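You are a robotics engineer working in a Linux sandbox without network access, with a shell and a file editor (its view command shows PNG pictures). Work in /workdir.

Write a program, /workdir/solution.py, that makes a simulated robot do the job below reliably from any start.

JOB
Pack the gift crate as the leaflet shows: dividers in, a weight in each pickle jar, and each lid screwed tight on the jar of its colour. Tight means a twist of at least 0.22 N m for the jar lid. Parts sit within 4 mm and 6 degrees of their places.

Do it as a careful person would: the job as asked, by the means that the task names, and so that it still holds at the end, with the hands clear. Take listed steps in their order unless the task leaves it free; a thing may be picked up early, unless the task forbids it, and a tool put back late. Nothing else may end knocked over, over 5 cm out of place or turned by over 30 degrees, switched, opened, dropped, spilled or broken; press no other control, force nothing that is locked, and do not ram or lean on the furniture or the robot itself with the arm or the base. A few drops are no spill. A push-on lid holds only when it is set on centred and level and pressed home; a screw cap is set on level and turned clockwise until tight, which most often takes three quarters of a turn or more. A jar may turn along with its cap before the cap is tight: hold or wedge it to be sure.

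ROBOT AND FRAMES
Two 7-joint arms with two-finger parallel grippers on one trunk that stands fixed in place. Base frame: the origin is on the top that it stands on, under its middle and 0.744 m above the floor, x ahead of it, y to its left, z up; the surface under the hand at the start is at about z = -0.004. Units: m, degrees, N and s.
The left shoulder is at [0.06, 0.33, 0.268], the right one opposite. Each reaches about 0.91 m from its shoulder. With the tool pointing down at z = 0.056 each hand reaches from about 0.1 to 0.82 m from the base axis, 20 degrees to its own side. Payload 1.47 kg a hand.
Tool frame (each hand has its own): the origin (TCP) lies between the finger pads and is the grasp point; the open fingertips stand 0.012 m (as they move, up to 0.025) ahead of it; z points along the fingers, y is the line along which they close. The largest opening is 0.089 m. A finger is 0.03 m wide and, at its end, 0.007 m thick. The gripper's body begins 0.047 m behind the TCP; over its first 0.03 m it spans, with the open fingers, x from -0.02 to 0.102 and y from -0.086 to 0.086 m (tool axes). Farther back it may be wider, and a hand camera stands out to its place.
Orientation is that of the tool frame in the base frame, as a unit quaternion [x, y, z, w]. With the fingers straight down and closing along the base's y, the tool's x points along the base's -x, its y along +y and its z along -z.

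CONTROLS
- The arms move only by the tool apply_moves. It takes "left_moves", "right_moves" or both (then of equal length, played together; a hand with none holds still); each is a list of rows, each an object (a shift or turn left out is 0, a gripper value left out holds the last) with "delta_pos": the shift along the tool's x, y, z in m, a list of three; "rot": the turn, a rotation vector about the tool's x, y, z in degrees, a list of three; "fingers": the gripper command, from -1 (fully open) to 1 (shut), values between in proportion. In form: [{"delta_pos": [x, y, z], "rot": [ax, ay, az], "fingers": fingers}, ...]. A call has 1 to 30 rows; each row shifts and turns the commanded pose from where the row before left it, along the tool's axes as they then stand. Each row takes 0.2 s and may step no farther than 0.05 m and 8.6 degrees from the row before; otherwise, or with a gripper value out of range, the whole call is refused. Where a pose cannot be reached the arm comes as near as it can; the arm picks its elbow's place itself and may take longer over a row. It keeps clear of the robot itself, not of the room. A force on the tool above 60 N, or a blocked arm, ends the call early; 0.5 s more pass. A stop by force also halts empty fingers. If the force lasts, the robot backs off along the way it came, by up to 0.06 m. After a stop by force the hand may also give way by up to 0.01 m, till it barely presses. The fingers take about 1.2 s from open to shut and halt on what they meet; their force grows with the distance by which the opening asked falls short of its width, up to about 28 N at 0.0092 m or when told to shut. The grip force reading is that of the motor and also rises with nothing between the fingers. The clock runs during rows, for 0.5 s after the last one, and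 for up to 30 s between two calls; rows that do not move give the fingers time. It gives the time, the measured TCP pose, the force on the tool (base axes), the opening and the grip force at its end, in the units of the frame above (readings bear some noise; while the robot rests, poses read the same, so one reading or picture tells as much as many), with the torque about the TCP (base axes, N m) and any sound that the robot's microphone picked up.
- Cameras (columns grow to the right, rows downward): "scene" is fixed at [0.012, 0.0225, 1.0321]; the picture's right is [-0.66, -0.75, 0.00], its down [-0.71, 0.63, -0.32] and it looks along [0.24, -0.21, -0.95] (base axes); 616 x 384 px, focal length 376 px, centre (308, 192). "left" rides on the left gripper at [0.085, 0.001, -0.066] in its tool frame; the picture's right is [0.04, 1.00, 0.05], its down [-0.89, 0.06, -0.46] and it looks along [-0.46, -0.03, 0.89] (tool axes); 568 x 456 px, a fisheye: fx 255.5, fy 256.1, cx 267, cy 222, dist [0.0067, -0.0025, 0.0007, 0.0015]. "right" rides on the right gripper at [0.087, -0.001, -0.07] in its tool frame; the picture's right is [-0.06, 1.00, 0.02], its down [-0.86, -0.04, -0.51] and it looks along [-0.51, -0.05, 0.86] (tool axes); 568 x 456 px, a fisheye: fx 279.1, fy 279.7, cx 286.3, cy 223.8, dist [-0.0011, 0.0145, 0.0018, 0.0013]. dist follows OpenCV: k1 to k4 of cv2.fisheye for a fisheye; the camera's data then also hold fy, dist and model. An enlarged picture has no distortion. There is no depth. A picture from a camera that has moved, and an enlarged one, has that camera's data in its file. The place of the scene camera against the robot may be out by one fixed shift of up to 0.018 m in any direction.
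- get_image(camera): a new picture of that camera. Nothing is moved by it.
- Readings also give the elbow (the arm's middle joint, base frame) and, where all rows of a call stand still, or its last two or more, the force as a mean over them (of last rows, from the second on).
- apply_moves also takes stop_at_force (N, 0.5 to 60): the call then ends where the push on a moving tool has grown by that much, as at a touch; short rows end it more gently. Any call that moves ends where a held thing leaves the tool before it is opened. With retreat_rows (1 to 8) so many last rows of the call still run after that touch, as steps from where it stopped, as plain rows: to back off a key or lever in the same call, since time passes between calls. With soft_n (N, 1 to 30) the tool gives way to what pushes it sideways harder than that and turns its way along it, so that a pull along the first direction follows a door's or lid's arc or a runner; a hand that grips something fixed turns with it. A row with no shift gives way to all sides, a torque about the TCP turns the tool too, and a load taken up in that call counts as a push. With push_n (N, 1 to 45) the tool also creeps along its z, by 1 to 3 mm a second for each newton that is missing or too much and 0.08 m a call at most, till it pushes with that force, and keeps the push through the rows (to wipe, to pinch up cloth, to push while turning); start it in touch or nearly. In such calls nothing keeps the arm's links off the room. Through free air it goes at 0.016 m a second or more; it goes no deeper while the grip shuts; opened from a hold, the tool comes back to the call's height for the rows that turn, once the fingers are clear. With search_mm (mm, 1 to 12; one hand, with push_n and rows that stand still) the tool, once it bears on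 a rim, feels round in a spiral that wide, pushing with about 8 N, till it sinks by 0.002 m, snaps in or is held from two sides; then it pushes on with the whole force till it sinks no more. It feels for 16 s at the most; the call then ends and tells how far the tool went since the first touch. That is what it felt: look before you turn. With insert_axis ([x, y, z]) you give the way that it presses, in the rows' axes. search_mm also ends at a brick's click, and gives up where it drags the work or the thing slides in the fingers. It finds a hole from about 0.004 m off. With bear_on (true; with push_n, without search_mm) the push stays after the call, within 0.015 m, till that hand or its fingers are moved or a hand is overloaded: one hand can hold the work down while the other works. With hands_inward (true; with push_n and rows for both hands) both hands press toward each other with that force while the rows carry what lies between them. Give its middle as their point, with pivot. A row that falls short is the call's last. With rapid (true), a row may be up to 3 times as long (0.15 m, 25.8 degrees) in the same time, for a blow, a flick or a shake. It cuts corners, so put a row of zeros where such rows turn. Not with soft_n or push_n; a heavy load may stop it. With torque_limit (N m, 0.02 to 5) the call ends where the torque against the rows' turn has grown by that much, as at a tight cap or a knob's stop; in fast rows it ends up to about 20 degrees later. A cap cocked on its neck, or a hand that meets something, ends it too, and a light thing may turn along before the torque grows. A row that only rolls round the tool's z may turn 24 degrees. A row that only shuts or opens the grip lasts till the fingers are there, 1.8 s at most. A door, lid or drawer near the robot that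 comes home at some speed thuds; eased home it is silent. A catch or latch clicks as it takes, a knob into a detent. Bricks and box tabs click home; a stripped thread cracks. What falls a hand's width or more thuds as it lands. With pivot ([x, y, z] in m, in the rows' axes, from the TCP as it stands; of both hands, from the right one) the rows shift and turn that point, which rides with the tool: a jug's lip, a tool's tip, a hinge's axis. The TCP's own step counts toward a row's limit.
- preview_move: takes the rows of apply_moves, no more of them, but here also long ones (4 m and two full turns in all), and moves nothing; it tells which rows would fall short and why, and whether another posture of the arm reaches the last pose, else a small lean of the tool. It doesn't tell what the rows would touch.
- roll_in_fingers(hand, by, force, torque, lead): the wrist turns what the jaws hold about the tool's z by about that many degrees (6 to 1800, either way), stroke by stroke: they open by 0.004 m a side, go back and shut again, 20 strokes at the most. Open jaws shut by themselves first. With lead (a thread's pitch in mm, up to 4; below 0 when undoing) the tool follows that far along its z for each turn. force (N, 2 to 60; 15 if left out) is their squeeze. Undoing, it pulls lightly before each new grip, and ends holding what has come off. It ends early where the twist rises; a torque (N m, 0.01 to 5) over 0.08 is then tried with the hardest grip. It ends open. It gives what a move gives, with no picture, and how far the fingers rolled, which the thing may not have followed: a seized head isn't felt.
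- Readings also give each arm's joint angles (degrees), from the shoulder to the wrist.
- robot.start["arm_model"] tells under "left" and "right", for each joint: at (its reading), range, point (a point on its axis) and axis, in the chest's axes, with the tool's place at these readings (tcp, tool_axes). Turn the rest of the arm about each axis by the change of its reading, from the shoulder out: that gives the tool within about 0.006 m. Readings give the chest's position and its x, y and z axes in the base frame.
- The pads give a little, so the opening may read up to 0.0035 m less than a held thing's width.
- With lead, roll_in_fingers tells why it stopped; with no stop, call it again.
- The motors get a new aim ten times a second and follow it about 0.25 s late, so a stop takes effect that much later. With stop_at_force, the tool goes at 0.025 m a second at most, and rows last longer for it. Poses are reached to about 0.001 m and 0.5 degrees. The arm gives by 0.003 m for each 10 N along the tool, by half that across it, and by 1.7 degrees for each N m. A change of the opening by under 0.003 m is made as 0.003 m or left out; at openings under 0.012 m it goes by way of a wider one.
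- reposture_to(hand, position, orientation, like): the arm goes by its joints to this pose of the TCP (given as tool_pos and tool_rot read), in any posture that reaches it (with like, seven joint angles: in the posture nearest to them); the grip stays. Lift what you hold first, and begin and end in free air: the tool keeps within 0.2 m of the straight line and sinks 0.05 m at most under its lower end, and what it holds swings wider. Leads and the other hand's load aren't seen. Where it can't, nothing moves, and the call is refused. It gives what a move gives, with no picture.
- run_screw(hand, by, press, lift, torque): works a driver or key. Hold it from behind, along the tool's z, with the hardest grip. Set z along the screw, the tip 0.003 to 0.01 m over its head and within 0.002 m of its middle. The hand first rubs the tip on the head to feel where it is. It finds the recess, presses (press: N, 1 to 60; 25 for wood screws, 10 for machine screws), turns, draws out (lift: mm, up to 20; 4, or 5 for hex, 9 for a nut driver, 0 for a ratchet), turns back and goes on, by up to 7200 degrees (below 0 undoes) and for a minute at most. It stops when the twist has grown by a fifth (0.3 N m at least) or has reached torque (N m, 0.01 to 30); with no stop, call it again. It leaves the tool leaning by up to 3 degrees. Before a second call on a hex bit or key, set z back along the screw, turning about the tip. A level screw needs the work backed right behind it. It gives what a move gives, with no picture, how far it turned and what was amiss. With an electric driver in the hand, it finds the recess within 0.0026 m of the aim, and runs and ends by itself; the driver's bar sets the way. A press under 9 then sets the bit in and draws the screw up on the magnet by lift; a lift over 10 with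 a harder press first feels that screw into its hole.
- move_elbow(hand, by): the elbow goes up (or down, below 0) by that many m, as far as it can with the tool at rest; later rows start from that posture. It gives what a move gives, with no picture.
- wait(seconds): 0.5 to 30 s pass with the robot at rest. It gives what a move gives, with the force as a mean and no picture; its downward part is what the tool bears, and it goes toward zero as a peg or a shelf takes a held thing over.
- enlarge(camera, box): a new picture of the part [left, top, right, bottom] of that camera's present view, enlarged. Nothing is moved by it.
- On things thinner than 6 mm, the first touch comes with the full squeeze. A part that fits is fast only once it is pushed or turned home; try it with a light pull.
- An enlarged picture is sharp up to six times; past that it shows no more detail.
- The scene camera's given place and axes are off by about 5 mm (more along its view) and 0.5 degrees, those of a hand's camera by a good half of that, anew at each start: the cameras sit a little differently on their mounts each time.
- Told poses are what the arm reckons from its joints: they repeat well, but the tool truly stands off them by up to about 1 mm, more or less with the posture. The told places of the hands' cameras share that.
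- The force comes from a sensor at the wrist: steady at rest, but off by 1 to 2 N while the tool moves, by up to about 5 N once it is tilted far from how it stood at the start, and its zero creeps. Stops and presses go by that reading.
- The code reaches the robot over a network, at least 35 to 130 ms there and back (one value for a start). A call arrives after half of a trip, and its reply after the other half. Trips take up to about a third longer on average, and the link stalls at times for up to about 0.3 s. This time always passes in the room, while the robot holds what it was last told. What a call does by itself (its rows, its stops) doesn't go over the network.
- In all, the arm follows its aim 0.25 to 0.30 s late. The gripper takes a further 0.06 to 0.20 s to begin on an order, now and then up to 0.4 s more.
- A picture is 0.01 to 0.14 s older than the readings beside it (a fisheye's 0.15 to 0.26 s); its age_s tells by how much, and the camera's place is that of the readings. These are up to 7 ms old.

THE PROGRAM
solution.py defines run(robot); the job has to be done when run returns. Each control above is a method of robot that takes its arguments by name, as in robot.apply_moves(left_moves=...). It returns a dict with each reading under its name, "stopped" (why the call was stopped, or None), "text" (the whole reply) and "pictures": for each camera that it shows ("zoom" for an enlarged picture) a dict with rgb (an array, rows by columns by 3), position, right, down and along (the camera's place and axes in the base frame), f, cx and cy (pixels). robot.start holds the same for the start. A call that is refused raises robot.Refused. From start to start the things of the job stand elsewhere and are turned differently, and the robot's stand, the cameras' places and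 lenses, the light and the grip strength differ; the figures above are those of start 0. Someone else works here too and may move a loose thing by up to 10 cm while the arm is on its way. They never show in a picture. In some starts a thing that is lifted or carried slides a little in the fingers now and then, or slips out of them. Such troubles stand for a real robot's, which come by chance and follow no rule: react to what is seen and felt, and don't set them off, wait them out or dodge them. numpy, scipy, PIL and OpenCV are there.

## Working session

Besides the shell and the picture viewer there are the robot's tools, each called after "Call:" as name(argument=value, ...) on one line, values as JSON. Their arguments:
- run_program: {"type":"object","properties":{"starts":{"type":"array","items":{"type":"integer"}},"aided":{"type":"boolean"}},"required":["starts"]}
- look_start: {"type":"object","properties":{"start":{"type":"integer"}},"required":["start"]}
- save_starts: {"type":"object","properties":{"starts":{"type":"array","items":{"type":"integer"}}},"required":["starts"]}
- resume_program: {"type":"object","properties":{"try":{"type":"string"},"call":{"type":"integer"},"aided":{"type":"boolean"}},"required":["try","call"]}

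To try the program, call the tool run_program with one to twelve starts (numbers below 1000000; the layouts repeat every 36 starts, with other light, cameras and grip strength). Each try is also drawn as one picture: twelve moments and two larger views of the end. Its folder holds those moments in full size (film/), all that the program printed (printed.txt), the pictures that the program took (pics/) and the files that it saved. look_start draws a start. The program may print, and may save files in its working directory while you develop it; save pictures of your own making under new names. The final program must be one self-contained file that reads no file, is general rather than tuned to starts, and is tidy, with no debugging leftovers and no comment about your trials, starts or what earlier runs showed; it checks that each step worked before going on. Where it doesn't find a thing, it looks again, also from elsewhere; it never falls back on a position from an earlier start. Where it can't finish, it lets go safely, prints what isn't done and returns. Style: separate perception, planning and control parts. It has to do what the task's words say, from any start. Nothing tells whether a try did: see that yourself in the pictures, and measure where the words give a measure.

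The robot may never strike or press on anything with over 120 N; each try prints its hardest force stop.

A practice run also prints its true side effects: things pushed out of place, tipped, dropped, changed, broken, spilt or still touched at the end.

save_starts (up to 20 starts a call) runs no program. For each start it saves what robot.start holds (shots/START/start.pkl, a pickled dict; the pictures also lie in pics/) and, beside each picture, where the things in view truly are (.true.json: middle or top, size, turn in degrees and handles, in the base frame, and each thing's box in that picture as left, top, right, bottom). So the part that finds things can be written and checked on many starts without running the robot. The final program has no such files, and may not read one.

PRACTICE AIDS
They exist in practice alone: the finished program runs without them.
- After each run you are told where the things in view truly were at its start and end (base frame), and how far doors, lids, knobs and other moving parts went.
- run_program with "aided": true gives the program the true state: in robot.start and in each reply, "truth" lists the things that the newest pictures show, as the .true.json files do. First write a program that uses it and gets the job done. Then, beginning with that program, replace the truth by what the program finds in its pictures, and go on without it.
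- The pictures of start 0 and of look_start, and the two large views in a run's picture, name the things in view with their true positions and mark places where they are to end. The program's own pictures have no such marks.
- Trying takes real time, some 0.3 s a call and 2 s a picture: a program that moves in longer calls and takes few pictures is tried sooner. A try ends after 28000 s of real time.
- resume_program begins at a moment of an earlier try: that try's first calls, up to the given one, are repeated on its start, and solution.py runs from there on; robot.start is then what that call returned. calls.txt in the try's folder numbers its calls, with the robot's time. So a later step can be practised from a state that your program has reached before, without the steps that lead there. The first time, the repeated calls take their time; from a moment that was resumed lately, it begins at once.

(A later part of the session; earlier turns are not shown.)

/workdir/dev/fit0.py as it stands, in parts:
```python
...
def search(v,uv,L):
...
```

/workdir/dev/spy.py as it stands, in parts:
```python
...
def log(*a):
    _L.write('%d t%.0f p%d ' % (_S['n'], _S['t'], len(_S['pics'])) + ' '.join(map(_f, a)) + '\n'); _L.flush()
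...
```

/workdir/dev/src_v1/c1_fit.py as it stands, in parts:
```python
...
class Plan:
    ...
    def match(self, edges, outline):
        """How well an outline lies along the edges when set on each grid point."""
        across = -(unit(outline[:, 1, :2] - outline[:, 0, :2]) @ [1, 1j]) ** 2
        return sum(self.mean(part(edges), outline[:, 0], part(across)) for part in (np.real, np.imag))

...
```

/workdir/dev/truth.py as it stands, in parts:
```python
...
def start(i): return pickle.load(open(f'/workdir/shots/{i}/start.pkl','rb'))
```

Call:
run_program(starts=[1,11,12,13,16,19,22,27,31,35], aided=true)

```text
start 1: the program ran to its end; ended at 1921 s after 1180 calls; force stops 0; side effects: none; picture: runs/019_start1/film.png
truly, at the start (base frame, m): long divider middle [0.469, -0.067, 0.032], turned 79.0 degrees; short divider middle [0.444, -0.057, 0.032], turned 79.0 degrees; lime pickle jar middle [0.222, -0.188, 0.051], turned -128.0 degrees; pickle weight middle [0.273, 0.142, 0.019], turned -72.0 degrees; chilli pickle jar middle [0.384, -0.204, 0.051], turned -37.0 degrees; pickle weight middle [0.281, -0.203, 0.019], turned -174.0 degrees; garlic pickle jar middle [0.475, 0.107, 0.051], turned -55.0 degrees; pickle weight middle [0.578, 0.217, 0.007], turned -85.0 degrees; mango pickle jar middle [0.354, 0.142, 0.051], turned -26.0 degrees; pickle weight middle [0.193, -0.387, 0.013], turned -29.0 degrees; jar lid middle [0.329, -0.36, 0.016], turned 142.0 degrees; jar lid middle [0.395, -0.384, 0.016], turned -93.0 degrees; jar lid middle [0.54, 0.286, 0.016], turned 154.0 degrees; jar lid middle [0.414, 0.306, 0.016], turned -141.0 degrees; pickle crate leaflet middle [0.622, -0.083, 0.13], turned -100.0 degrees; gift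 crate middle [0.339, -0.036, 0.031], turned -101.0 degrees
truly, at the end (base frame, m): long divider middle [0.34, -0.031, 0.038], turned 77.0 degrees; short divider middle [0.341, -0.031, 0.038], turned -13.0 degrees; lime pickle jar middle [0.373, -0.01, 0.057], turned -103.0 degrees; pickle weight middle [0.373, -0.008, 0.087], turned -58.0 degrees; chilli pickle jar middle [0.308, -0.052, 0.057], turned -105.0 degrees; pickle weight middle [0.32, 0.002, 0.087], turned -132.0 degrees; garlic pickle jar middle [0.321, 0.002, 0.057], turned -16.0 degrees; pickle weight middle [0.309, -0.053, 0.087], turned -167.0 degrees; mango pickle jar middle [0.361, -0.064, 0.057], turned -18.0 degrees; pickle weight middle [0.361, -0.063, 0.087], turned -44.0 degrees; jar lid middle [0.373, -0.01, 0.095], turned -174.0 degrees; jar lid middle [0.308, -0.052, 0.095], turned 54.0 degrees; jar lid middle [0.321, 0.002, 0.095], turned 106.0 degrees; jar lid middle [0.361, -0.064, 0.095], turned -101.0 degrees; striped towel middle [0.198, -0.553, 0.019], its own corners [[0.203, -0.496, -0.001], [0.082, -0.612, 0.0], [0.287, -0.651, 0.0], [0.176, -0.482, 0.049]], 24% lying open; checked napkin middle [0.417, 0.557, 0.011], its own corners [[0.47, 0.602, -0.002], [0.487, 0.497, 0.024], [0.379, 0.406, -0.002], [0.331, 0.67, -0.002]], 39% lying open

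start 11: the program ran to its end; ended at 1745 s after 996 calls; force stops 0; side effects: none; picture: runs/019_start11/film.png
truly, at the start (base frame, m): long divider middle [0.405, 0.101, 0.028], turned 85.0 degrees; short divider middle [0.446, 0.097, 0.028], turned 85.0 degrees; chilli pickle jar middle [0.42, 0.21, 0.045], turned -147.0 degrees; pickle weight middle [0.206, 0.248, 0.014], turned 29.0 degrees; lime pickle jar middle [0.236, 0.343, 0.045], turned 99.0 degrees; pickle weight middle [0.189, -0.059, 0.014], turned 46.0 degrees; mango pickle jar middle [0.273, -0.013, 0.045], turned -23.0 degrees; pickle weight middle [0.387, 0.496, 0.003], turned 81.0 degrees; garlic pickle jar middle [0.398, -0.037, 0.045], turned 42.0 degrees; pickle weight middle [0.253, -0.129, 0.014], turned 35.0 degrees; jar lid middle [0.457, 0.446, 0.012], turned 14.0 degrees; jar lid middle [0.406, -0.194, 0.012], turned 130.0 degrees; jar lid middle [0.35, -0.241, 0.012], turned 74.0 degrees; jar lid middle [0.46, 0.314, 0.012], turned 47.0 degrees; pickle crate leaflet middle [0.59, 0.142, 0.127], turned -94.0 degrees; gift crate middle [0.295, 0.11, 0.027], turned -95.0 degrees
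truly, at the end (base frame, m): long divider middle [0.3, 0.113, 0.033], turned 82.0 degrees; short divider middle [0.301, 0.114, 0.033], turned 173.0 degrees; chilli pickle jar middle [0.331, 0.137, 0.051], turned 171.0 degrees; pickle weight middle [0.331, 0.139, 0.08], turned -19.0 degrees; lime pickle jar middle [0.269, 0.088, 0.051], turned 80.0 degrees; pickle weight middle [0.276, 0.144, 0.08], turned 69.0 degrees; mango pickle jar middle [0.276, 0.145, 0.051], turned -10.0 degrees; garlic pickle jar middle [0.324, 0.081, 0.051], turned 80.0 degrees; pickle weight middle [0.323, 0.08, 0.08], turned 69.0 degrees; jar lid middle [0.331, 0.137, 0.087], turned -25.0 degrees; jar lid middle [0.269, 0.088, 0.087], turned -179.0 degrees; jar lid middle [0.276, 0.145, 0.087], turned 123.0 degrees; jar lid middle [0.324, 0.081, 0.087], turned -53.0 degrees; checked napkin middle [0.307, 0.708, 0.008], its own corners [[0.355, 0.759, -0.006], [0.383, 0.656, 0.021], [0.287, 0.554, -0.006], [0.209, 0.811, -0.005]], 39% lying open; striped towel middle [0.212, -0.42, 0.016], its own corners [[0.211, -0.362, -0.004], [0.104, -0.49, -0.003], [0.312, -0.506, -0.003], [0.182, -0.352, 0.043]], 24% lying open

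start 12: the program ran to its end; ended at 1611 s after 948 calls; force stops 0; side effects: none; picture: runs/019_start12/film.png
truly, at the start (base frame, m): long divider middle [0.517, 0.078, 0.032], turned 99.0 degrees; short divider middle [0.474, 0.071, 0.032], turned 99.0 degrees; chilli pickle jar middle [0.379, 0.21, 0.05], turned 160.0 degrees; pickle weight middle [0.28, 0.25, 0.019], turned 5.0 degrees; garlic pickle jar middle [0.523, -0.083, 0.05], turned 108.0 degrees; pickle weight middle [0.372, -0.185, 0.019], turned 27.0 degrees; lime pickle jar middle [0.281, 0.166, 0.05], turned 7.0 degrees; pickle weight middle [0.303, 0.414, 0.019], turned -139.0 degrees; mango pickle jar middle [0.325, -0.097, 0.05], turned -131.0 degrees; pickle weight middle [0.365, -0.275, 0.019], turned -48.0 degrees; jar lid middle [0.497, 0.319, 0.017], turned -118.0 degrees; jar lid middle [0.552, -0.256, 0.017], turned -79.0 degrees; jar lid middle [0.386, 0.327, 0.017], turned -2.0 degrees; jar lid middle [0.441, -0.14, 0.017], turned 100.0 degrees; pickle crate leaflet middle [0.653, 0.082, 0.131], turned -82.0 degrees; gift crate middle [0.362, 0.055, 0.031], turned -81.0 degrees
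truly, at the end (base frame, m): long divider middle [0.361, 0.054, 0.038], turned 96.0 degrees; short divider middle [0.361, 0.055, 0.038], turned -174.0 degrees; chilli pickle jar middle [0.388, 0.087, 0.056], turned -174.0 degrees; pickle weight middle [0.329, 0.079, 0.085], turned -66.0 degrees; garlic pickle jar middle [0.335, 0.022, 0.056], turned 94.0 degrees; pickle weight middle [0.335, 0.023, 0.085], turned -1.0 degrees; lime pickle jar middle [0.329, 0.08, 0.056], turned 3.0 degrees; pickle weight middle [0.393, 0.026, 0.085], turned 120.0 degrees; mango pickle jar middle [0.393, 0.028, 0.056], turned -177.0 degrees; pickle weight middle [0.388, 0.088, 0.085], turned -58.0 degrees; jar lid middle [0.388, 0.087, 0.093], turned -154.0 degrees; jar lid middle [0.335, 0.022, 0.093], turned 19.0 degrees; jar lid middle [0.329, 0.08, 0.093], turned -70.0 degrees; jar lid middle [0.393, 0.028, 0.093], turned 90.0 degrees; checked napkin middle [0.235, 0.64, 0.012], its own corners [[0.27, 0.7, -0.001], [0.321, 0.606, 0.025], [0.251, 0.485, -0.001], [0.116, 0.717, -0.001]], 39% lying open; striped towel middle [0.404, -0.48, 0.02], its own corners [[0.39, -0.424, 0.0], [0.315, -0.574, 0.001], [0.521, -0.541, 0.001], [0.359, -0.42, 0.048]], 24% lying open

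start 13: the program ran to its end; ended at 1650 s after 982 calls; force stops 0; side effects: none; picture: runs/019_start13/film.png
truly, at the start (base frame, m): long divider middle [0.482, -0.045, 0.024], turned 89.0 degrees; short divider middle [0.454, -0.061, 0.024], turned 92.0 degrees; mango pickle jar middle [0.413, 0.103, 0.042], turned -83.0 degrees; pickle weight middle [0.308, 0.114, 0.011], turned -127.0 degrees; lime pickle jar middle [0.442, -0.18, 0.042], turned -59.0 degrees; pickle weight middle [0.321, -0.278, 0.011], turned 156.0 degrees; garlic pickle jar middle [0.24, -0.23, 0.042], turned -12.0 degrees; pickle weight middle [0.348, 0.201, 0.011], turned 178.0 degrees; chilli pickle jar middle [0.325, 0.054, 0.042], turned 27.0 degrees; pickle weight middle [0.288, -0.411, 0.011], turned 144.0 degrees; jar lid middle [0.461, 0.213, 0.009], turned -90.0 degrees; jar lid middle [0.506, -0.385, 0.009], turned -100.0 degrees; jar lid middle [0.387, 0.165, 0.009], turned -144.0 degrees; jar lid middle [0.395, -0.379, 0.009], turned -120.0 degrees; gift crate middle [0.343, -0.064, 0.023], turned -88.0 degrees; striped towel middle [0.322, -0.599, 0.013], its own corners [[0.315, -0.543, -0.007], [0.222, -0.682, -0.007], [0.431, -0.674, -0.006], [0.284, -0.535, 0.04]], 24% lying open
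truly, at the end (base frame, m): long divider middle [0.346, -0.061, 0.03], turned 90.0 degrees; short divider middle [0.346, -0.061, 0.03], turned 0.0 degrees; mango pickle jar middle [0.375, -0.032, 0.048], turned -90.0 degrees; pickle weight middle [0.315, -0.091, 0.076], turned 171.0 degrees; lime pickle jar middle [0.317, -0.09, 0.048], turned 0.0 degrees; pickle weight middle [0.317, -0.032, 0.076], turned -135.0 degrees; garlic pickle jar middle [0.318, -0.033, 0.048], turned -2.0 degrees; pickle weight middle [0.375, -0.031, 0.076], turned 118.0 degrees; chilli pickle jar middle [0.374, -0.089, 0.048], turned 86.0 degrees; pickle weight middle [0.375, -0.09, 0.076], turned 153.0 degrees; jar lid middle [0.375, -0.032, 0.084], turned -35.0 degrees; jar lid middle [0.317, -0.09, 0.084], turned 30.0 degrees; jar lid middle [0.318, -0.033, 0.084], turned -167.0 degrees; jar lid middle [0.374, -0.089, 0.084], turned 21.0 degrees; striped towel middle [0.322, -0.599, 0.013], its own corners [[0.315, -0.543, -0.007], [0.222, -0.682, -0.007], [0.431, -0.674, -0.006], [0.284, -0.535, 0.04]], 24% lying open; checked napkin middle [0.286, 0.532, 0.005], its own corners [[0.329, 0.588, -0.009], [0.368, 0.489, 0.018], [0.284, 0.376, -0.009], [0.178, 0.623, -0.008]], 39% lying open

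start 16: the program ran to its end; ended at 1746 s after 1013 calls; force stops 0; side effects: none; picture: runs/019_start16/film.png
truly, at the start (base frame, m): long divider middle [0.478, -0.021, 0.027], turned 83.0 degrees; short divider middle [0.436, -0.016, 0.027], turned 83.0 degrees; garlic pickle jar middle [0.465, 0.113, 0.045], turned -176.0 degrees; pickle weight middle [0.316, 0.147, 0.013], turned 131.0 degrees; lime pickle jar middle [0.186, -0.14, 0.045], turned 39.0 degrees; pickle weight middle [0.218, -0.194, 0.013], turned 10.0 degrees; mango pickle jar middle [0.242, 0.217, 0.045], turned 72.0 degrees; pickle weight middle [0.355, 0.316, 0.013], turned -113.0 degrees; chilli pickle jar middle [0.397, -0.129, 0.045], turned 138.0 degrees; pickle weight middle [0.192, -0.34, 0.013], turned -92.0 degrees; jar lid middle [0.456, 0.2, 0.011], turned 32.0 degrees; jar lid middle [0.446, -0.329, 0.011], turned -57.0 degrees; jar lid middle [0.513, 0.34, 0.011], turned 114.0 degrees; jar lid middle [0.291, -0.316, 0.011], turned 31.0 degrees; gift crate middle [0.324, -0.003, 0.026], turned -97.0 degrees; pickle crate board middle [0.334, -0.005, 0.005], turned -97.0 degrees
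truly, at the end (base frame, m): long divider middle [0.33, -0.014, 0.033], turned 83.0 degrees; short divider middle [0.329, -0.014, 0.033], turned -7.0 degrees; garlic pickle jar middle [0.362, 0.011, 0.051], turned 171.0 degrees; lime pickle jar middle [0.298, -0.039, 0.051], turned 82.0 degrees; mango pickle jar middle [0.304, 0.017, 0.051], turned 82.0 degrees; pickle weight middle [0.299, -0.039, 0.081], turned 147.0 degrees; chilli pickle jar middle [0.354, -0.047, 0.051], turned 172.0 degrees; pickle weight middle [0.355, -0.046, 0.081], turned -46.0 degrees; jar lid middle [0.362, 0.011, 0.089], turned -26.0 degrees; jar lid middle [0.298, -0.039, 0.089], turned -40.0 degrees; jar lid middle [0.304, 0.017, 0.089], turned 67.0 degrees; jar lid middle [0.291, -0.316, 0.011], turned 31.0 degrees; striped towel middle [0.225, -0.53, 0.014], its own corners [[0.226, -0.473, -0.006], [0.115, -0.598, -0.005], [0.322, -0.62, -0.005], [0.198, -0.461, 0.041]], 24% lying open; checked napkin middle [0.355, 0.594, 0.006], its own corners [[0.405, 0.644, -0.008], [0.43, 0.54, 0.019], [0.33, 0.441, -0.008], [0.26, 0.7, -0.007]], 39% lying open; gift crate middle [0.329, -0.014, 0.026], turned -97.0 degrees; pickle crate board middle [0.334, -0.005, 0.005], turned -97.0 degrees
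ile "solution.py", line 1197, in find
    raise LookupError(f"no {colour} {name} was found")
LookupError: no yellow lid was found

start 19: the program ran to its end; ended at 1734 s after 964 calls; force stops 0; side effects: none; picture: runs/019_start19/film.png
truly, at the start (base frame, m): long divider middle [0.483, 0.041, 0.025], turned 99.0 degrees; short divider middle [0.439, 0.044, 0.025], turned 103.0 degrees; chilli pickle jar middle [0.325, -0.104, 0.042], turned -129.0 degrees; pickle weight middle [0.289, 0.182, 0.012], turned -120.0 degrees; garlic pickle jar middle [0.429, -0.107, 0.042], turned 17.0 degrees; pickle weight middle [0.298, -0.181, 0.012], turned 20.0 degrees; mango pickle jar middle [0.208, 0.21, 0.042], turned 157.0 degrees; pickle weight middle [0.336, 0.28, 0.012], turned -79.0 degrees; lime pickle jar middle [0.344, 0.196, 0.042], turned 75.0 degrees; pickle weight middle [0.355, -0.322, 0.012], turned 63.0 degrees; jar lid middle [0.552, -0.252, 0.009], turned -152.0 degrees; jar lid middle [0.317, 0.418, -0.002], turned -94.0 degrees; jar lid middle [0.384, 0.316, 0.009], turned 9.0 degrees; jar lid middle [0.494, -0.184, 0.009], turned -161.0 degrees; gift crate middle [0.35, 0.031, 0.024], turned -80.0 degrees; pickle crate board middle [0.36, 0.033, 0.003], turned -80.0 degrees
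truly, at the end (base frame, m): long divider middle [0.354, 0.032, 0.03], turned 97.0 degrees; short divider middle [0.355, 0.033, 0.03], turned -172.0 degrees; chilli pickle jar middle [0.379, 0.064, 0.048], turned -82.0 degrees; pickle weight middle [0.38, 0.064, 0.077], turned 175.0 degrees; garlic pickle jar middle [0.33, 0.001, 0.048], turned 7.0 degrees; pickle weight middle [0.323, 0.056, 0.077], turned 86.0 degrees; mango pickle jar middle [0.324, 0.056, 0.048], turned 95.0 degrees; pickle weight middle [0.33, 0.0, 0.077], turned -150.0 degrees; lime pickle jar middle [0.385, 0.009, 0.048], turned 3.0 degrees; pickle weight middle [0.384, 0.009, 0.077], turned 70.0 degrees; jar lid middle [0.379, 0.064, 0.084], turned -112.0 degrees; jar lid middle [0.33, 0.001, 0.084], turned 109.0 degrees; jar lid middle [0.324, 0.056, 0.084], turned -45.0 degrees; jar lid middle [0.385, 0.009, 0.084], turned -50.0 degrees; checked napkin middle [0.207, 0.613, 0.005], its own corners [[0.241, 0.674, -0.008], [0.295, 0.582, 0.018], [0.227, 0.458, -0.008], [0.086, 0.687, -0.008]], 39% lying open; striped towel middle [0.407, -0.502, 0.013], its own corners [[0.391, -0.447, -0.007], [0.32, -0.598, -0.006], [0.526, -0.56, -0.006], [0.36, -0.444, 0.04]], 24% lying open

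start 22: the program ran to its end; ended at 1697 s after 1021 calls; force stops 0; side effects: none; picture: runs/019_start22/film.png
truly, at the start (base frame, m): long divider middle [0.46, -0.037, 0.034], turned -101.0 degrees; short divider middle [0.5, -0.045, 0.034], turned -101.0 degrees; chilli pickle jar middle [0.291, -0.189, 0.053], turned 150.0 degrees; pickle weight middle [0.325, 0.212, 0.02], turned -176.0 degrees; garlic pickle jar middle [0.3, 0.13, 0.053], turned -100.0 degrees; pickle weight middle [0.231, -0.17, 0.02], turned 179.0 degrees; mango pickle jar middle [0.417, 0.127, 0.053], turned 55.0 degrees; pickle weight middle [0.438, 0.372, 0.008], turned 69.0 degrees; lime pickle jar middle [0.422, -0.174, 0.053], turned 18.0 degrees; pickle weight middle [0.261, -0.317, 0.02], turned -46.0 degrees; jar lid middle [0.439, -0.341, 0.018], turned -54.0 degrees; jar lid middle [0.555, 0.3, 0.018], turned 178.0 degrees; jar lid middle [0.572, 0.218, 0.018], turned 115.0 degrees; jar lid middle [0.308, -0.282, 0.018], turned 161.0 degrees; gift crate middle [0.351, -0.015, 0.033], turned -101.0 degrees; pickle crate board middle [0.361, -0.017, 0.011], turned -101.0 degrees
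truly, at the end (base frame, m): long divider middle [0.352, -0.011, 0.04], turned -104.0 degrees; short divider middle [0.353, -0.011, 0.04], turned 166.0 degrees; chilli pickle jar middle [0.386, 0.011, 0.059], turned 166.0 degrees; pickle weight middle [0.332, 0.025, 0.09], turned -163.0 degrees; garlic pickle jar middle [0.319, -0.033, 0.059], turned -104.0 degrees; pickle weight middle [0.385, 0.012, 0.09], turned -149.0 degrees; mango pickle jar middle [0.332, 0.023, 0.059], turned 74.0 degrees; pickle weight middle [0.373, -0.045, 0.09], turned -24.0 degrees; lime pickle jar middle [0.373, -0.045, 0.059], turned -18.0 degrees; pickle weight middle [0.319, -0.033, 0.09], turned 3.0 degrees; jar lid middle [0.386, 0.011, 0.098], turned -7.0 degrees; jar lid middle [0.319, -0.033, 0.098], turned -134.0 degrees; jar lid middle [0.332, 0.023, 0.098], turned 146.0 degrees; jar lid middle [0.373, -0.045, 0.098], turned -171.0 degrees; striped towel middle [0.209, -0.532, 0.02], its own corners [[0.214, -0.475, 0.0], [0.093, -0.59, 0.001], [0.298, -0.629, 0.001], [0.187, -0.461, 0.048]], 24% lying open; checked napkin middle [0.431, 0.578, 0.012], its own corners [[0.485, 0.623, -0.001], [0.501, 0.517, 0.025], [0.393, 0.427, -0.001], [0.346, 0.692, -0.001]], 39% lying open

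start 27: the program ran to its end; ended at 1707 s after 995 calls; force stops 0; side effects: none; picture: runs/019_start27/film.png
truly, at the start (base frame, m): long divider middle [0.447, -0.034, 0.031], turned 81.0 degrees; short divider middle [0.488, -0.041, 0.031], turned 81.0 degrees; garlic pickle jar middle [0.248, -0.142, 0.049], turned 29.0 degrees; pickle weight middle [0.287, 0.232, 0.018], turned -106.0 degrees; lime pickle jar middle [0.496, 0.108, 0.049], turned 15.0 degrees; pickle weight middle [0.242, -0.217, 0.018], turned -88.0 degrees; mango pickle jar middle [0.339, -0.216, 0.049], turned 1.0 degrees; pickle weight middle [0.415, 0.272, 0.018], turned -129.0 degrees; chilli pickle jar middle [0.317, 0.109, 0.049], turned 162.0 degrees; pickle weight middle [0.248, -0.362, 0.018], turned -49.0 degrees; jar lid middle [0.346, -0.34, 0.016], turned -34.0 degrees; jar lid middle [0.428, -0.307, 0.016], turned 21.0 degrees; jar lid middle [0.502, 0.218, 0.016], turned 2.0 degrees; jar lid middle [0.4, 0.375, 0.01], turned 160.0 degrees; gift crate middle [0.337, -0.016, 0.03], turned -99.0 degrees; pickle crate leaflet middle [0.62, -0.063, 0.13], turned -99.0 degrees
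truly, at the end (base frame, m): long divider middle [0.342, -0.016, 0.037], turned 78.0 degrees; short divider middle [0.342, -0.017, 0.037], turned -12.0 degrees; garlic pickle jar middle [0.374, 0.005, 0.055], turned -12.0 degrees; pickle weight middle [0.374, 0.005, 0.083], turned -93.0 degrees; lime pickle jar middle [0.309, -0.039, 0.055], turned -14.0 degrees; pickle weight middle [0.319, 0.017, 0.083], turned -26.0 degrees; mango pickle jar middle [0.32, 0.017, 0.055], turned 76.0 degrees; pickle weight middle [0.308, -0.04, 0.083], turned 137.0 degrees; chilli pickle jar middle [0.364, -0.05, 0.055], turned 76.0 degrees; pickle weight middle [0.364, -0.049, 0.083], turned 67.0 degrees; jar lid middle [0.374, 0.005, 0.091], turned 46.0 degrees; jar lid middle [0.309, -0.039, 0.091], turned 97.0 degrees; jar lid middle [0.32, 0.017, 0.091], turned -87.0 degrees; jar lid middle [0.364, -0.05, 0.091], turned 146.0 degrees; checked napkin middle [0.396, 0.58, 0.012], its own corners [[0.448, 0.626, -0.002], [0.468, 0.521, 0.024], [0.364, 0.427, -0.002], [0.307, 0.69, -0.001]], 39% lying open; striped towel middle [0.213, -0.538, 0.02], its own corners [[0.217, -0.48, 0.0], [0.1, -0.6, 0.0], [0.306, -0.632, 0.0], [0.189, -0.468, 0.047]], 24% lying open

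start 31: the program ran to its end; ended at 1937 s after 1092 calls; force stops 0; side effects: none; picture: runs/019_start31/film.png
truly, at the start (base frame, m): long divider middle [0.484, 0.104, 0.035], turned 93.0 degrees; short divider middle [0.445, 0.102, 0.035], turned 69.0 degrees; chilli pickle jar middle [0.237, -0.069, 0.053], turned -7.0 degrees; pickle weight middle [0.272, 0.3, 0.021], turned -60.0 degrees; garlic pickle jar middle [0.454, -0.131, 0.053], turned -8.0 degrees; pickle weight middle [0.338, -0.087, 0.021], turned 74.0 degrees; lime pickle jar middle [0.208, 0.276, 0.053], turned -170.0 degrees; pickle weight middle [0.445, 0.44, 0.021], turned -112.0 degrees; mango pickle jar middle [0.405, 0.234, 0.053], turned 165.0 degrees; pickle weight middle [0.282, -0.231, 0.021], turned 71.0 degrees; jar lid middle [0.384, 0.386, 0.018], turned -115.0 degrees; jar lid middle [0.354, 0.452, 0.018], turned 68.0 degrees; jar lid middle [0.407, -0.269, 0.016], turned -141.0 degrees; jar lid middle [0.505, -0.245, 0.018], turned -107.0 degrees; gift crate middle [0.339, 0.096, 0.034], turned -87.0 degrees; pickle crate board middle [0.348, 0.096, 0.012], turned -87.0 degrees
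truly, at the end (base frame, m): long divider middle [0.341, 0.097, 0.04], turned 90.0 degrees; short divider middle [0.341, 0.098, 0.04], turned -179.0 degrees; chilli pickle jar middle [0.367, 0.126, 0.059], turned 91.0 degrees; pickle weight middle [0.366, 0.127, 0.089], turned -26.0 degrees; garlic pickle jar middle [0.314, 0.069, 0.059], turned -2.0 degrees; pickle weight middle [0.315, 0.123, 0.089], turned 116.0 degrees; lime pickle jar middle [0.314, 0.124, 0.059], turned 88.0 degrees; mango pickle jar middle [0.368, 0.071, 0.059], turned 86.0 degrees; jar lid middle [0.367, 0.126, 0.097], turned -154.0 degrees; jar lid middle [0.314, 0.069, 0.097], turned -65.0 degrees; jar lid middle [0.314, 0.124, 0.097], turned -151.0 degrees; jar lid middle [0.368, 0.071, 0.097], turned -152.0 degrees; checked napkin middle [0.265, 0.69, 0.013], its own corners [[0.306, 0.747, 0.0], [0.348, 0.649, 0.026], [0.267, 0.534, 0.0], [0.154, 0.778, 0.001]], 39% lying open; striped towel middle [0.331, -0.44, 0.022], its own corners [[0.322, -0.384, 0.002], [0.234, -0.526, 0.002], [0.442, -0.512, 0.002], [0.292, -0.377, 0.049]], 24% lying open

start 35: the program ran to its end; ended at 1791 s after 1068 calls; force stops 0; side effects: none; picture: runs/019_start35/film.png
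truly, at the start (base frame, m): long divider middle [0.557, -0.374, 0.03], turned 101.0 degrees; short divider middle [0.496, -0.37, 0.03], turned 104.0 degrees; lime pickle jar middle [0.479, -0.602, 0.048], turned -105.0 degrees; pickle weight middle [0.26, -0.263, 0.017], turned -87.0 degrees; chilli pickle jar middle [0.479, -0.185, 0.048], turned -112.0 degrees; pickle weight middle [0.331, -0.634, 0.017], turned 30.0 degrees; garlic pickle jar middle [0.404, -0.603, 0.048], turned -79.0 degrees; pickle weight middle [0.369, -0.027, 0.017], turned -108.0 degrees; mango pickle jar middle [0.338, -0.277, 0.048], turned -77.0 degrees; pickle weight middle [0.362, -0.708, 0.017], turned -123.0 degrees; jar lid middle [0.574, -0.621, 0.014], turned 116.0 degrees; jar lid middle [0.333, -0.154, 0.014], turned -105.0 degrees; jar lid middle [0.49, -0.092, 0.014], turned 2.0 degrees; jar lid middle [0.573, -0.738, 0.014], turned 80.0 degrees; gift crate middle [0.402, -0.405, 0.029], turned -79.0 degrees; pickle crate board middle [0.412, -0.403, 0.008], turned -79.0 degrees
truly, at the end (base frame, m): long divider middle [0.406, -0.404, 0.035], turned 99.0 degrees; short divider middle [0.407, -0.404, 0.035], turned -171.0 degrees; lime pickle jar middle [0.432, -0.372, 0.053], turned -83.0 degrees; pickle weight middle [0.439, -0.43, 0.082], turned -128.0 degrees; chilli pickle jar middle [0.381, -0.439, 0.053], turned -172.0 degrees; garlic pickle jar middle [0.374, -0.38, 0.053], turned -82.0 degrees; pickle weight middle [0.381, -0.439, 0.082], turned -143.0 degrees; mango pickle jar middle [0.439, -0.429, 0.053], turned -86.0 degrees; jar lid middle [0.432, -0.372, 0.09], turned -175.0 degrees; jar lid middle [0.381, -0.439, 0.09], turned -95.0 degrees; jar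 lid middle [0.374, -0.38, 0.09], turned 11.0 degrees; jar lid middle [0.439, -0.429, 0.09], turned 71.0 degrees; gift crate middle [0.407, -0.405, 0.029], turned -81.0 degrees; pickle crate board middle [0.412, -0.403, 0.008], turned -79.0 degrees; striped towel middle [0.472, -0.937, 0.018], its own corners [[0.455, -0.882, -0.002], [0.388, -1.035, -0.001], [0.592, -0.992, -0.001], [0.424, -0.88, 0.045]], 24% lying open
```

```bash
cd /workdir/dev; cp -r src src_v2
cat > rep.py <<'EOF'
import re,glob,sys
for f in sorted(glob.glob(f'/workdir/runs/{sys.argv[1]}*/log.txt'),key=lambda f:int(re.search(r'start(\d+)',f).group(1))):
    out=[];c=0;hint=False
    for l in open(f):
        m=re.match(r'(\d+) t\d+ p(\d+) (\w+) ?(.*)',l)
        if not m: continue
        n,p,k,r=m.groups()
        if k=='caught': c+=1
        elif k=='in':
            if c>1: out.append('%s x%d'%(r.split(' [')[0],c))
            c=0
        elif k in('TROUBLE','SLIP'): out.append('%s %s %s'%(n,k[0],r.replace('the ','').replace(' has to be taken straight from above',' relay').replace(' slipped out of fingers','')[:70])); c=0
        elif k=='slid': out.append('slid '+r.split(']')[0]+']')
        elif k=='tight': v=eval(r[r.index('['):r.index(']')+1]); out.append('T%s/%d/%d'%(r.split()[0],sum(x>8 for x in v),v[-1]))
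        elif k=='hint' and not hint and int(n)>140: out.append('survey')
        hint=k=='hint'
    print(re.search(r'start(\d+)',f).group(1),'|'.join(out))
EOF
python3 rep.py 019; ./lg 019_start16 "hint lid|recognise|STEP" 150 900; ./lg 019_start16 "hint lid" 100 0 200
```

```text
1 long divider x8|long divider x4|337 T red jar is no longer where it was seen|survey|slid weight [-3.44 0.00 -6.57]|survey|survey|779 T weight is no longer where it was seen|T13/13/63|T13/3/38|T13/12/62|T15/7/49
11 435 T weight relay|T16/12/66|T17/9/53|T16/12/50|T16/13/44
12 T14/11/55|T14/9/81|T14/7/30|T16/8/74
13 227 T left arm did not get to [ 238. -223.  176.]: fell short|survey|T13/10/41|T13/10/43|T13/9/38|T13/9/43
16 slid red jar [-0.38 -0.00 -4.12]|451 T weight relay|T18/3/46|T18/4/66|890 T fingers did not shut on lid|survey|survey
19 short divider x2|T15/9/81|T14/5/73|T14/11/50|green lid x2|T15/7/89
22 223 T red jar is no longer where it was seen|survey|500 T weight relay|T12/9/73|T12/10/78|T13/13/67|T12/10/82
27 long divider x2|long divider x2|purple jar x2|576 T weight relay|T18/3/62|T15/4/47|T15/5/89|T16/14/71
31 253 T red jar is no longer where it was seen|survey|531 T weight relay|T19/11/38|T16/9/38|T16/9/37|T17/10/37
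35 short divider x2|survey|survey|651 T weight relay|T14/13/48|T15/9/75|T14/14/103|T14/14/87
938 p188 hint lid 0.94 [290.4 -315.3 17.8 -6.51]
938 p188 hint lid 0.39 [232.7 369.2 5.83 -6.51]
947 p190 recognise lid [233.6 367.7 3.81 0.00 0.00 0.00 1.00] [0.17 0.15] 31.64 0.31
989 p203 hint lid 0.94 [290.4 -315.3 17.8 -6.51]
989 p203 hint lid 0.52 [181.1 -493.0 5.83 -6.51]
989 p203 hint lid 0.41 [117.2 -232.1 5.83 -6.51]
989 p203 hint lid 0.41 [438.7 -379.0 5.83 -6.51]
995 p205 recognise lid [183.7 -493.0 4.69 0.00 0.00 0.00 1.00] [0.45 0.48] 41.52 0.60
1001 p207 recognise lid [440.5 -382.1 16.9 0.00 0.00 0.00 1.00] [0.31 0.26] 33.42 0.32
1007 p209 recognise lid [122.8 -182.2 17.5 0.00 0.00 0.00 1.00] [0.29 0.31] 327.31 0.07
1013 p211 recognise lid [290.5 -315.6 17.7 0.00 0.00 0.00 1.01] [0.99 0.92] 5.51 0.77
116 p34 hint lid 0.96 [511.5 338.9 17.8 -6.51]
116 p34 hint lid 0.95 [290.4 -315.3 17.8 -6.51]
116 p34 hint lid 0.94 [455.0 200.4 17.8 -6.51]
116 p34 hint lid 0.93 [444.4 -328.3 17.8 -6.51]
```

```bash
cd /workdir/dev; ./lg 019_start16 "p[0-9]+ (jar|steady|slid|seated|screw|confirm|crate|>)|  >" 140 850 894 | tail -32; ./lg 019_start16 "confirm.*lid" 140
```

```text
869 p173 screw 8 True 0.04 [-0.20 -1.10 7.80] [-0.23 0.64 -0.60 -11.9 -0.12 -0.22]
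870 p173   > l 11  [301.3 30.1 117.5] F [-1.30 0.90 2.30] M [-0.05 -0.08 -0.02] w 47.90  
871 p173   > l 9 {'torque_limit': 0.25} [301.1 30.5 117.2] F [-0.70 -0.20 8.10] M [-0.17 -0.20 0.01] w 47.90  
871 p173 screw 9 True 0.04 [-0.70 -0.20 8.10] [-0.40 0.42 -0.50 -11.8 -0.12 -0.22]
872 p173   > l 11  [301.7 30.5 117.2] F [-0.30 0.80 -0.40] M [-0.14 -0.06 -0.02] w 47.60  
873 p173   > l 9 {'torque_limit': 0.25} [301.3 30.7 116.9] F [1.30 -1.00 5.40] M [-0.04 -0.09 0.01] w 47.60  
873 p173 screw 10 True 0.04 [1.30 -1.00 5.40] [-0.23 0.64 -0.80 -11.7 -0.24 -0.22]
874 p173   > l 11  [301.3 30.2 117.4] F [-0.50 0.50 -0.10] M [-0.12 -0.09 -0.01] w 47.60  
875 p173   > l 9 {'torque_limit': 0.25} [301.1 30.2 117.1] F [0.90 0.80 6.40] M [-0.02 -0.17 0.01] w 47.60  
875 p173 screw 11 True 0.04 [0.90 0.80 6.40] [-0.37 0.12 -0.60 -11.8 0.11 -0.23]
876 p173   > l 11  [301.3 30.2 117.4] F [-0.50 0.50 -0.50] M [-0.11 -0.09 -0.02] w 47.90  
877 p173   > l 9 {'torque_limit': 0.25} [301.1 30.3 117.1] F [0.60 0.60 6.30] M [0.00 -0.20 0.01] w 47.90  
877 p173 screw 12 True 0.04 [0.60 0.60 6.30] [-0.38 0.22 -0.60 -11.7 -0.12 -0.22]
878 p173   > l 11  [301.3 29.9 118.3] F [-0.70 0.40 0.40] M [-0.08 -0.11 -0.03] w 47.60  
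879 p173   > l 9 {'torque_limit': 0.25} [301.2 29.9 118.0] F [-0.20 -0.60 7.90] M [-0.17 -0.14 -0.01] w 47.60  
879 p173 screw 13 True 0.02 [-0.20 -0.60 7.90] [-0.23 -0.17 0.30 -12.0 -0.01 -0.34]
880 p173   > l 11  [301.5 30.2 118.0] F [-0.30 0.40 0.20] M [-0.06 -0.06 -0.02] w 47.60  
881 p173   > l 9 {'torque_limit': 0.25} [301.6 29.8 117.7] F [-0.40 1.10 8.50] M [0.05 -0.22 0.01] w 47.60  
881 p173 screw 14 True 0.04 [-0.40 1.10 8.50] [0.18 -0.21 0.00 -11.9 0.22 -0.12]
882 p173   > l 11  [301.4 29.6 118.0] F [-1.40 1.10 1.90] M [-0.07 -0.12 -0.01] w 47.90  
883 p173   > l 9 {'torque_limit': 0.25} [301.3 30.2 117.8] F [0.10 -0.50 8.10] M [0.00 -0.14 0.01] w 47.90  
883 p173 screw 15 True 0.04 [0.10 -0.50 8.10] [-0.17 0.14 0.10 -11.9 -0.23 -0.11]
884 p173   > l 11  [301.5 30.1 117.6] F [-0.90 0.70 0.10] M [-0.09 -0.13 -0.02] w 47.60  
885 p173   > l 9 {'torque_limit': 0.25} [301.3 30.3 117.3] F [-0.30 -0.30 7.80] M [0.03 -0.17 0.02] w 47.60  
885 p173 screw 16 True 0.05 [-0.30 -0.30 7.80] [-0.18 0.24 -0.40 -11.8 -0.23 -0.11]
886 p173   > l 11  [302.6 32.2 123.6] F [-4.30 12.7 17.2] M [-0.14 -0.07 0.02] w 16.80  
887 p173   > l 1  [303.6 28.4 122.9] F [-2.00 12.4 23.9] M [-0.01 -0.15 0.01] w 14.50  
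888 p173   > l 3  [303.5 28.2 122.7] F [-1.00 0.60 -0.50] M [-0.12 -0.16 -0.01] w 51.20  
889 p173   > l 7  [299.8 27.7 135.9] F [-0.70 0.60 -0.40] M [-0.12 -0.12 -0.02] w 51.20  
890 p173   > l 2  [301.2 30.2 142.9] F [-0.80 0.50 -0.50] M [-0.10 -0.14 -0.02] w 51.20  
891 p173   > l 10  [247.2 101.8 150.9] F [-0.80 0.10 0.00] M [-0.04 -0.14 -0.01] w 51.20  
894 p174   > l 5  [300.3 35.8 150.8] F [-0.90 0.40 -0.80] M [-0.09 -0.14 -0.01] w 51.20  
720 p155 confirm purple lid [0.32 0.42 0.77 0.00 -0.26 1.55] [0.72 0.88] TRUE jar [358.  23.] top 96 yaw -28.0 tilt 0
811 p165 confirm green lid [1.03 0.01 0.18 0.00 0.09 -0.52] [0.85 0.91] TRUE jar [294. -26.] top 96 yaw -45.0 tilt 0
```

```bash
cd /workdir/dev; ./lg 019_start16 "p[0-9]+ (jar|steady|slid|seated|found|crate)" 170 812 852; python3 - <<'EOF'
import re,glob
for f in sorted(glob.glob('/workdir/runs/019*/log.txt')):
    o=[];lid=False
    for l in open(f):
        if 'STEP' in l: lid=' lid ' in l
        m=re.search(r'p\d+ jar \[(.*?)\].*top (\d+)',l)
        if m and lid: o.append('%.1f'%(float(m.group(1).split()[2])-float(m.group(2))))
        m=re.search(r'seated \[(.*?)\]',l)
        if m and lid: o[-1]+='/%.1f'%float(m.group(1).split()[2])
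        m=re.search(r'confirm .*? \[(.*?)\]',l)
        if m and lid: o[-1]+='/%.1f'%float(m.group(1).split()[2])
    print(f[23:-8],' '.join(o))
EOF
```

```text
819 p167 found yellow lid [512.8 339.1 18.7 0.00 0.00 0.00] TRUE jar [513. 340.] top 18 yaw 114.0 tilt 0
840 p172 crate [325.6 -1.71 48.3 -7.57] [0.96 0.83] TRUE gift [326.  -2.] top 48 yaw -98.0 tilt 0
840 p172 jar [301.1 30.7 93.5 -7.34] [0.32 -0.17 1.18 0.23] [0.57 0.77] TRUE mango [301.  31.] top 93 yaw 82.0 tilt 0
842 p173 steady yellow lid [0.00 0.00 0.00] [301.0 30.2 182.5 -7.57 0.11 -0.01] TRUE jar [302.  30.] top 166 yaw 109.0 tilt 0
849 p173 seated [0.41 -0.57 0.64 0.12 -0.23 -0.14]
1 -0.5/-0.5/1.1 -1.0/-0.9/0.5 0.9/-3.4/-1.6 -1.0/0.2/1.3
11 0.0/0.1/1.3 -0.6/0.0/1.8 -1.4/0.7/1.8 -0.2/0.7/1.5
12 -1.2/0.5/1.6 -0.5/-1.2/1.8 0.3/-0.9/-0.7 -0.6/-0.2/2.1
13 -1.3/0.4/1.7 -1.2/0.3/1.6 -1.9/0.3/0.5 -1.1/-0.4/2.1
16 -0.1/0.9/0.8 -1.1/0.8/0.2 0.5/0.6
19 -1.0/-0.8/1.1 -1.7/1.9/0.8 -1.0/-1.5/0.5 -1.3/-0.1/0.9
22 -0.6/-2.0/1.5 -0.6/0.1/1.1 0.3/-0.2/1.4 -1.3/-0.4/1.2
27 -1.8/-0.4/1.1 -2.0/0.3/1.0 -1.4/0.6/0.8 -0.7/0.4/0.9
31 -0.4/0.4/1.8 -0.1/-0.3/1.8 -1.2/1.1/0.1 -0.7/0.1/2.6
35 -0.7/-1.2/2.3 -0.6/-1.3/0.8 -0.2/-1.8/0.4 -2.0/0.6/2.2
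```

```bash
cd /workdir/dev; ./lg 019_start16 "  >" 140 847 853; for s in 1 16 27; do ./lg 019_start$s "p[0-9]+ tight" 140 | cut -d' ' -f3-; done;  python3 - <<'EOF'
import re,glob
for f in sorted(glob.glob('/workdir/runs/019*/log.txt')):
    o=[];prev=[];cur=[]
    for l in open(f):
        if ' screw ' in l: cur.append(float(re.search(r'F \[(.*?)\]',prev[-2]).group(1).split()[2]))
        if ' tight ' in l: o.append('%.0f/%.0f'%(sorted(cur)[len(cur)//2],max(cur))); cur=[]
        prev.append(l)
    print(f[23:-8],' '.join(o),end=' | ')
EOF
```

```text
847 p173   > l 2  [300.8 30.3 117.6] F [-1.10 0.40 2.20] M [0.01 -0.08 -0.02] w 47.90  
848 p173   > l 2  [300.9 30.0 117.6] F [-1.60 0.70 4.30] M [0.12 -0.07 -0.01] w 47.90  
849 p173   > l 1  [300.9 30.2 117.6] F [-0.40 0.20 0.20] M [0.01 -0.11 -0.03] w 47.90  
850 p173   > l 3  [300.9 30.3 117.6] F [-0.60 0.30 -0.40] M [-0.09 -0.11 -0.03] w 52.00  
851 p173   > l 5 {sf: 3.5} [301.2 30.1 117.2] F [-0.60 1.20 1.20] M [-0.14 -0.06 -0.03] w 52.00 row 5: FORCE
852 p173   > l 7  [301.2 30.1 119.1] F [0.10 -0.30 2.30] M [-0.08 -0.11 -0.02] w 47.90  
853 p173   > l 9 {'torque_limit': 0.25} [301.4 29.7 118.7] F [-1.10 2.30 13.9] M [0.01 -0.07 0.00] w 47.90  
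tight 13 [0, 11, 14, 15, 19, 20, 21, 23, 25, 27, 27, 27, 24, 63] [-1.40 -1.50 16.0]
tight 13 [0, 12, 25, 38] [1.20 -2.80 17.0]
tight 13 [0, 10, 13, 16, 18, 20, 21, 24, 26, 26, 26, 24, 62] [0.20 0.10 16.5]
tight 15 [0, 1, 1, -3, -1, -4, 2, 3, 2, 18, 21, 25, 26, 26, 26, 49] [-0.90 0.40 16.5]
tight 18 [0, 7, 24, 25, 46] [-0.10 -0.60 16.1]
tight 18 [0, 25, 25, 25, 66] [1.00 -2.40 19.8]
tight 18 [0, 2, 2, 3, 2, 2, 3, 3, 3, 27, 27, 62] [-0.10 -1.70 18.3]
tight 15 [0, 21, 23, 23, 47] [-0.30 0.40 17.5]
tight 15 [0, 23, 23, 26, 34, 89] [-0.40 -0.60 19.7]
tight 16 [0, 8, 8, 10, 11, 15, 16, 16, 20, 23, 27, 27, 16, 23, 25, 25, 71] [-1.70 1.70 17.4]
1 0/2 0/1 1/2 1/3 | 11 1/1 -0/0 -0/2 1/2 | 12 1/3 1/3 1/3 1/1 | 13 1/3 0/3 1/3 0/0 | 16 0/0 0/3 | 19 0/3 0/0 0/3 0/3 | 22 0/1 0/0 0/2 0/1 | 27 0/3 0/1 -0/0 0/3 | 31 2/5 2/2 1/3 1/4 | 35 -0/2 -0/0 -0/2 -0/0 | 
```

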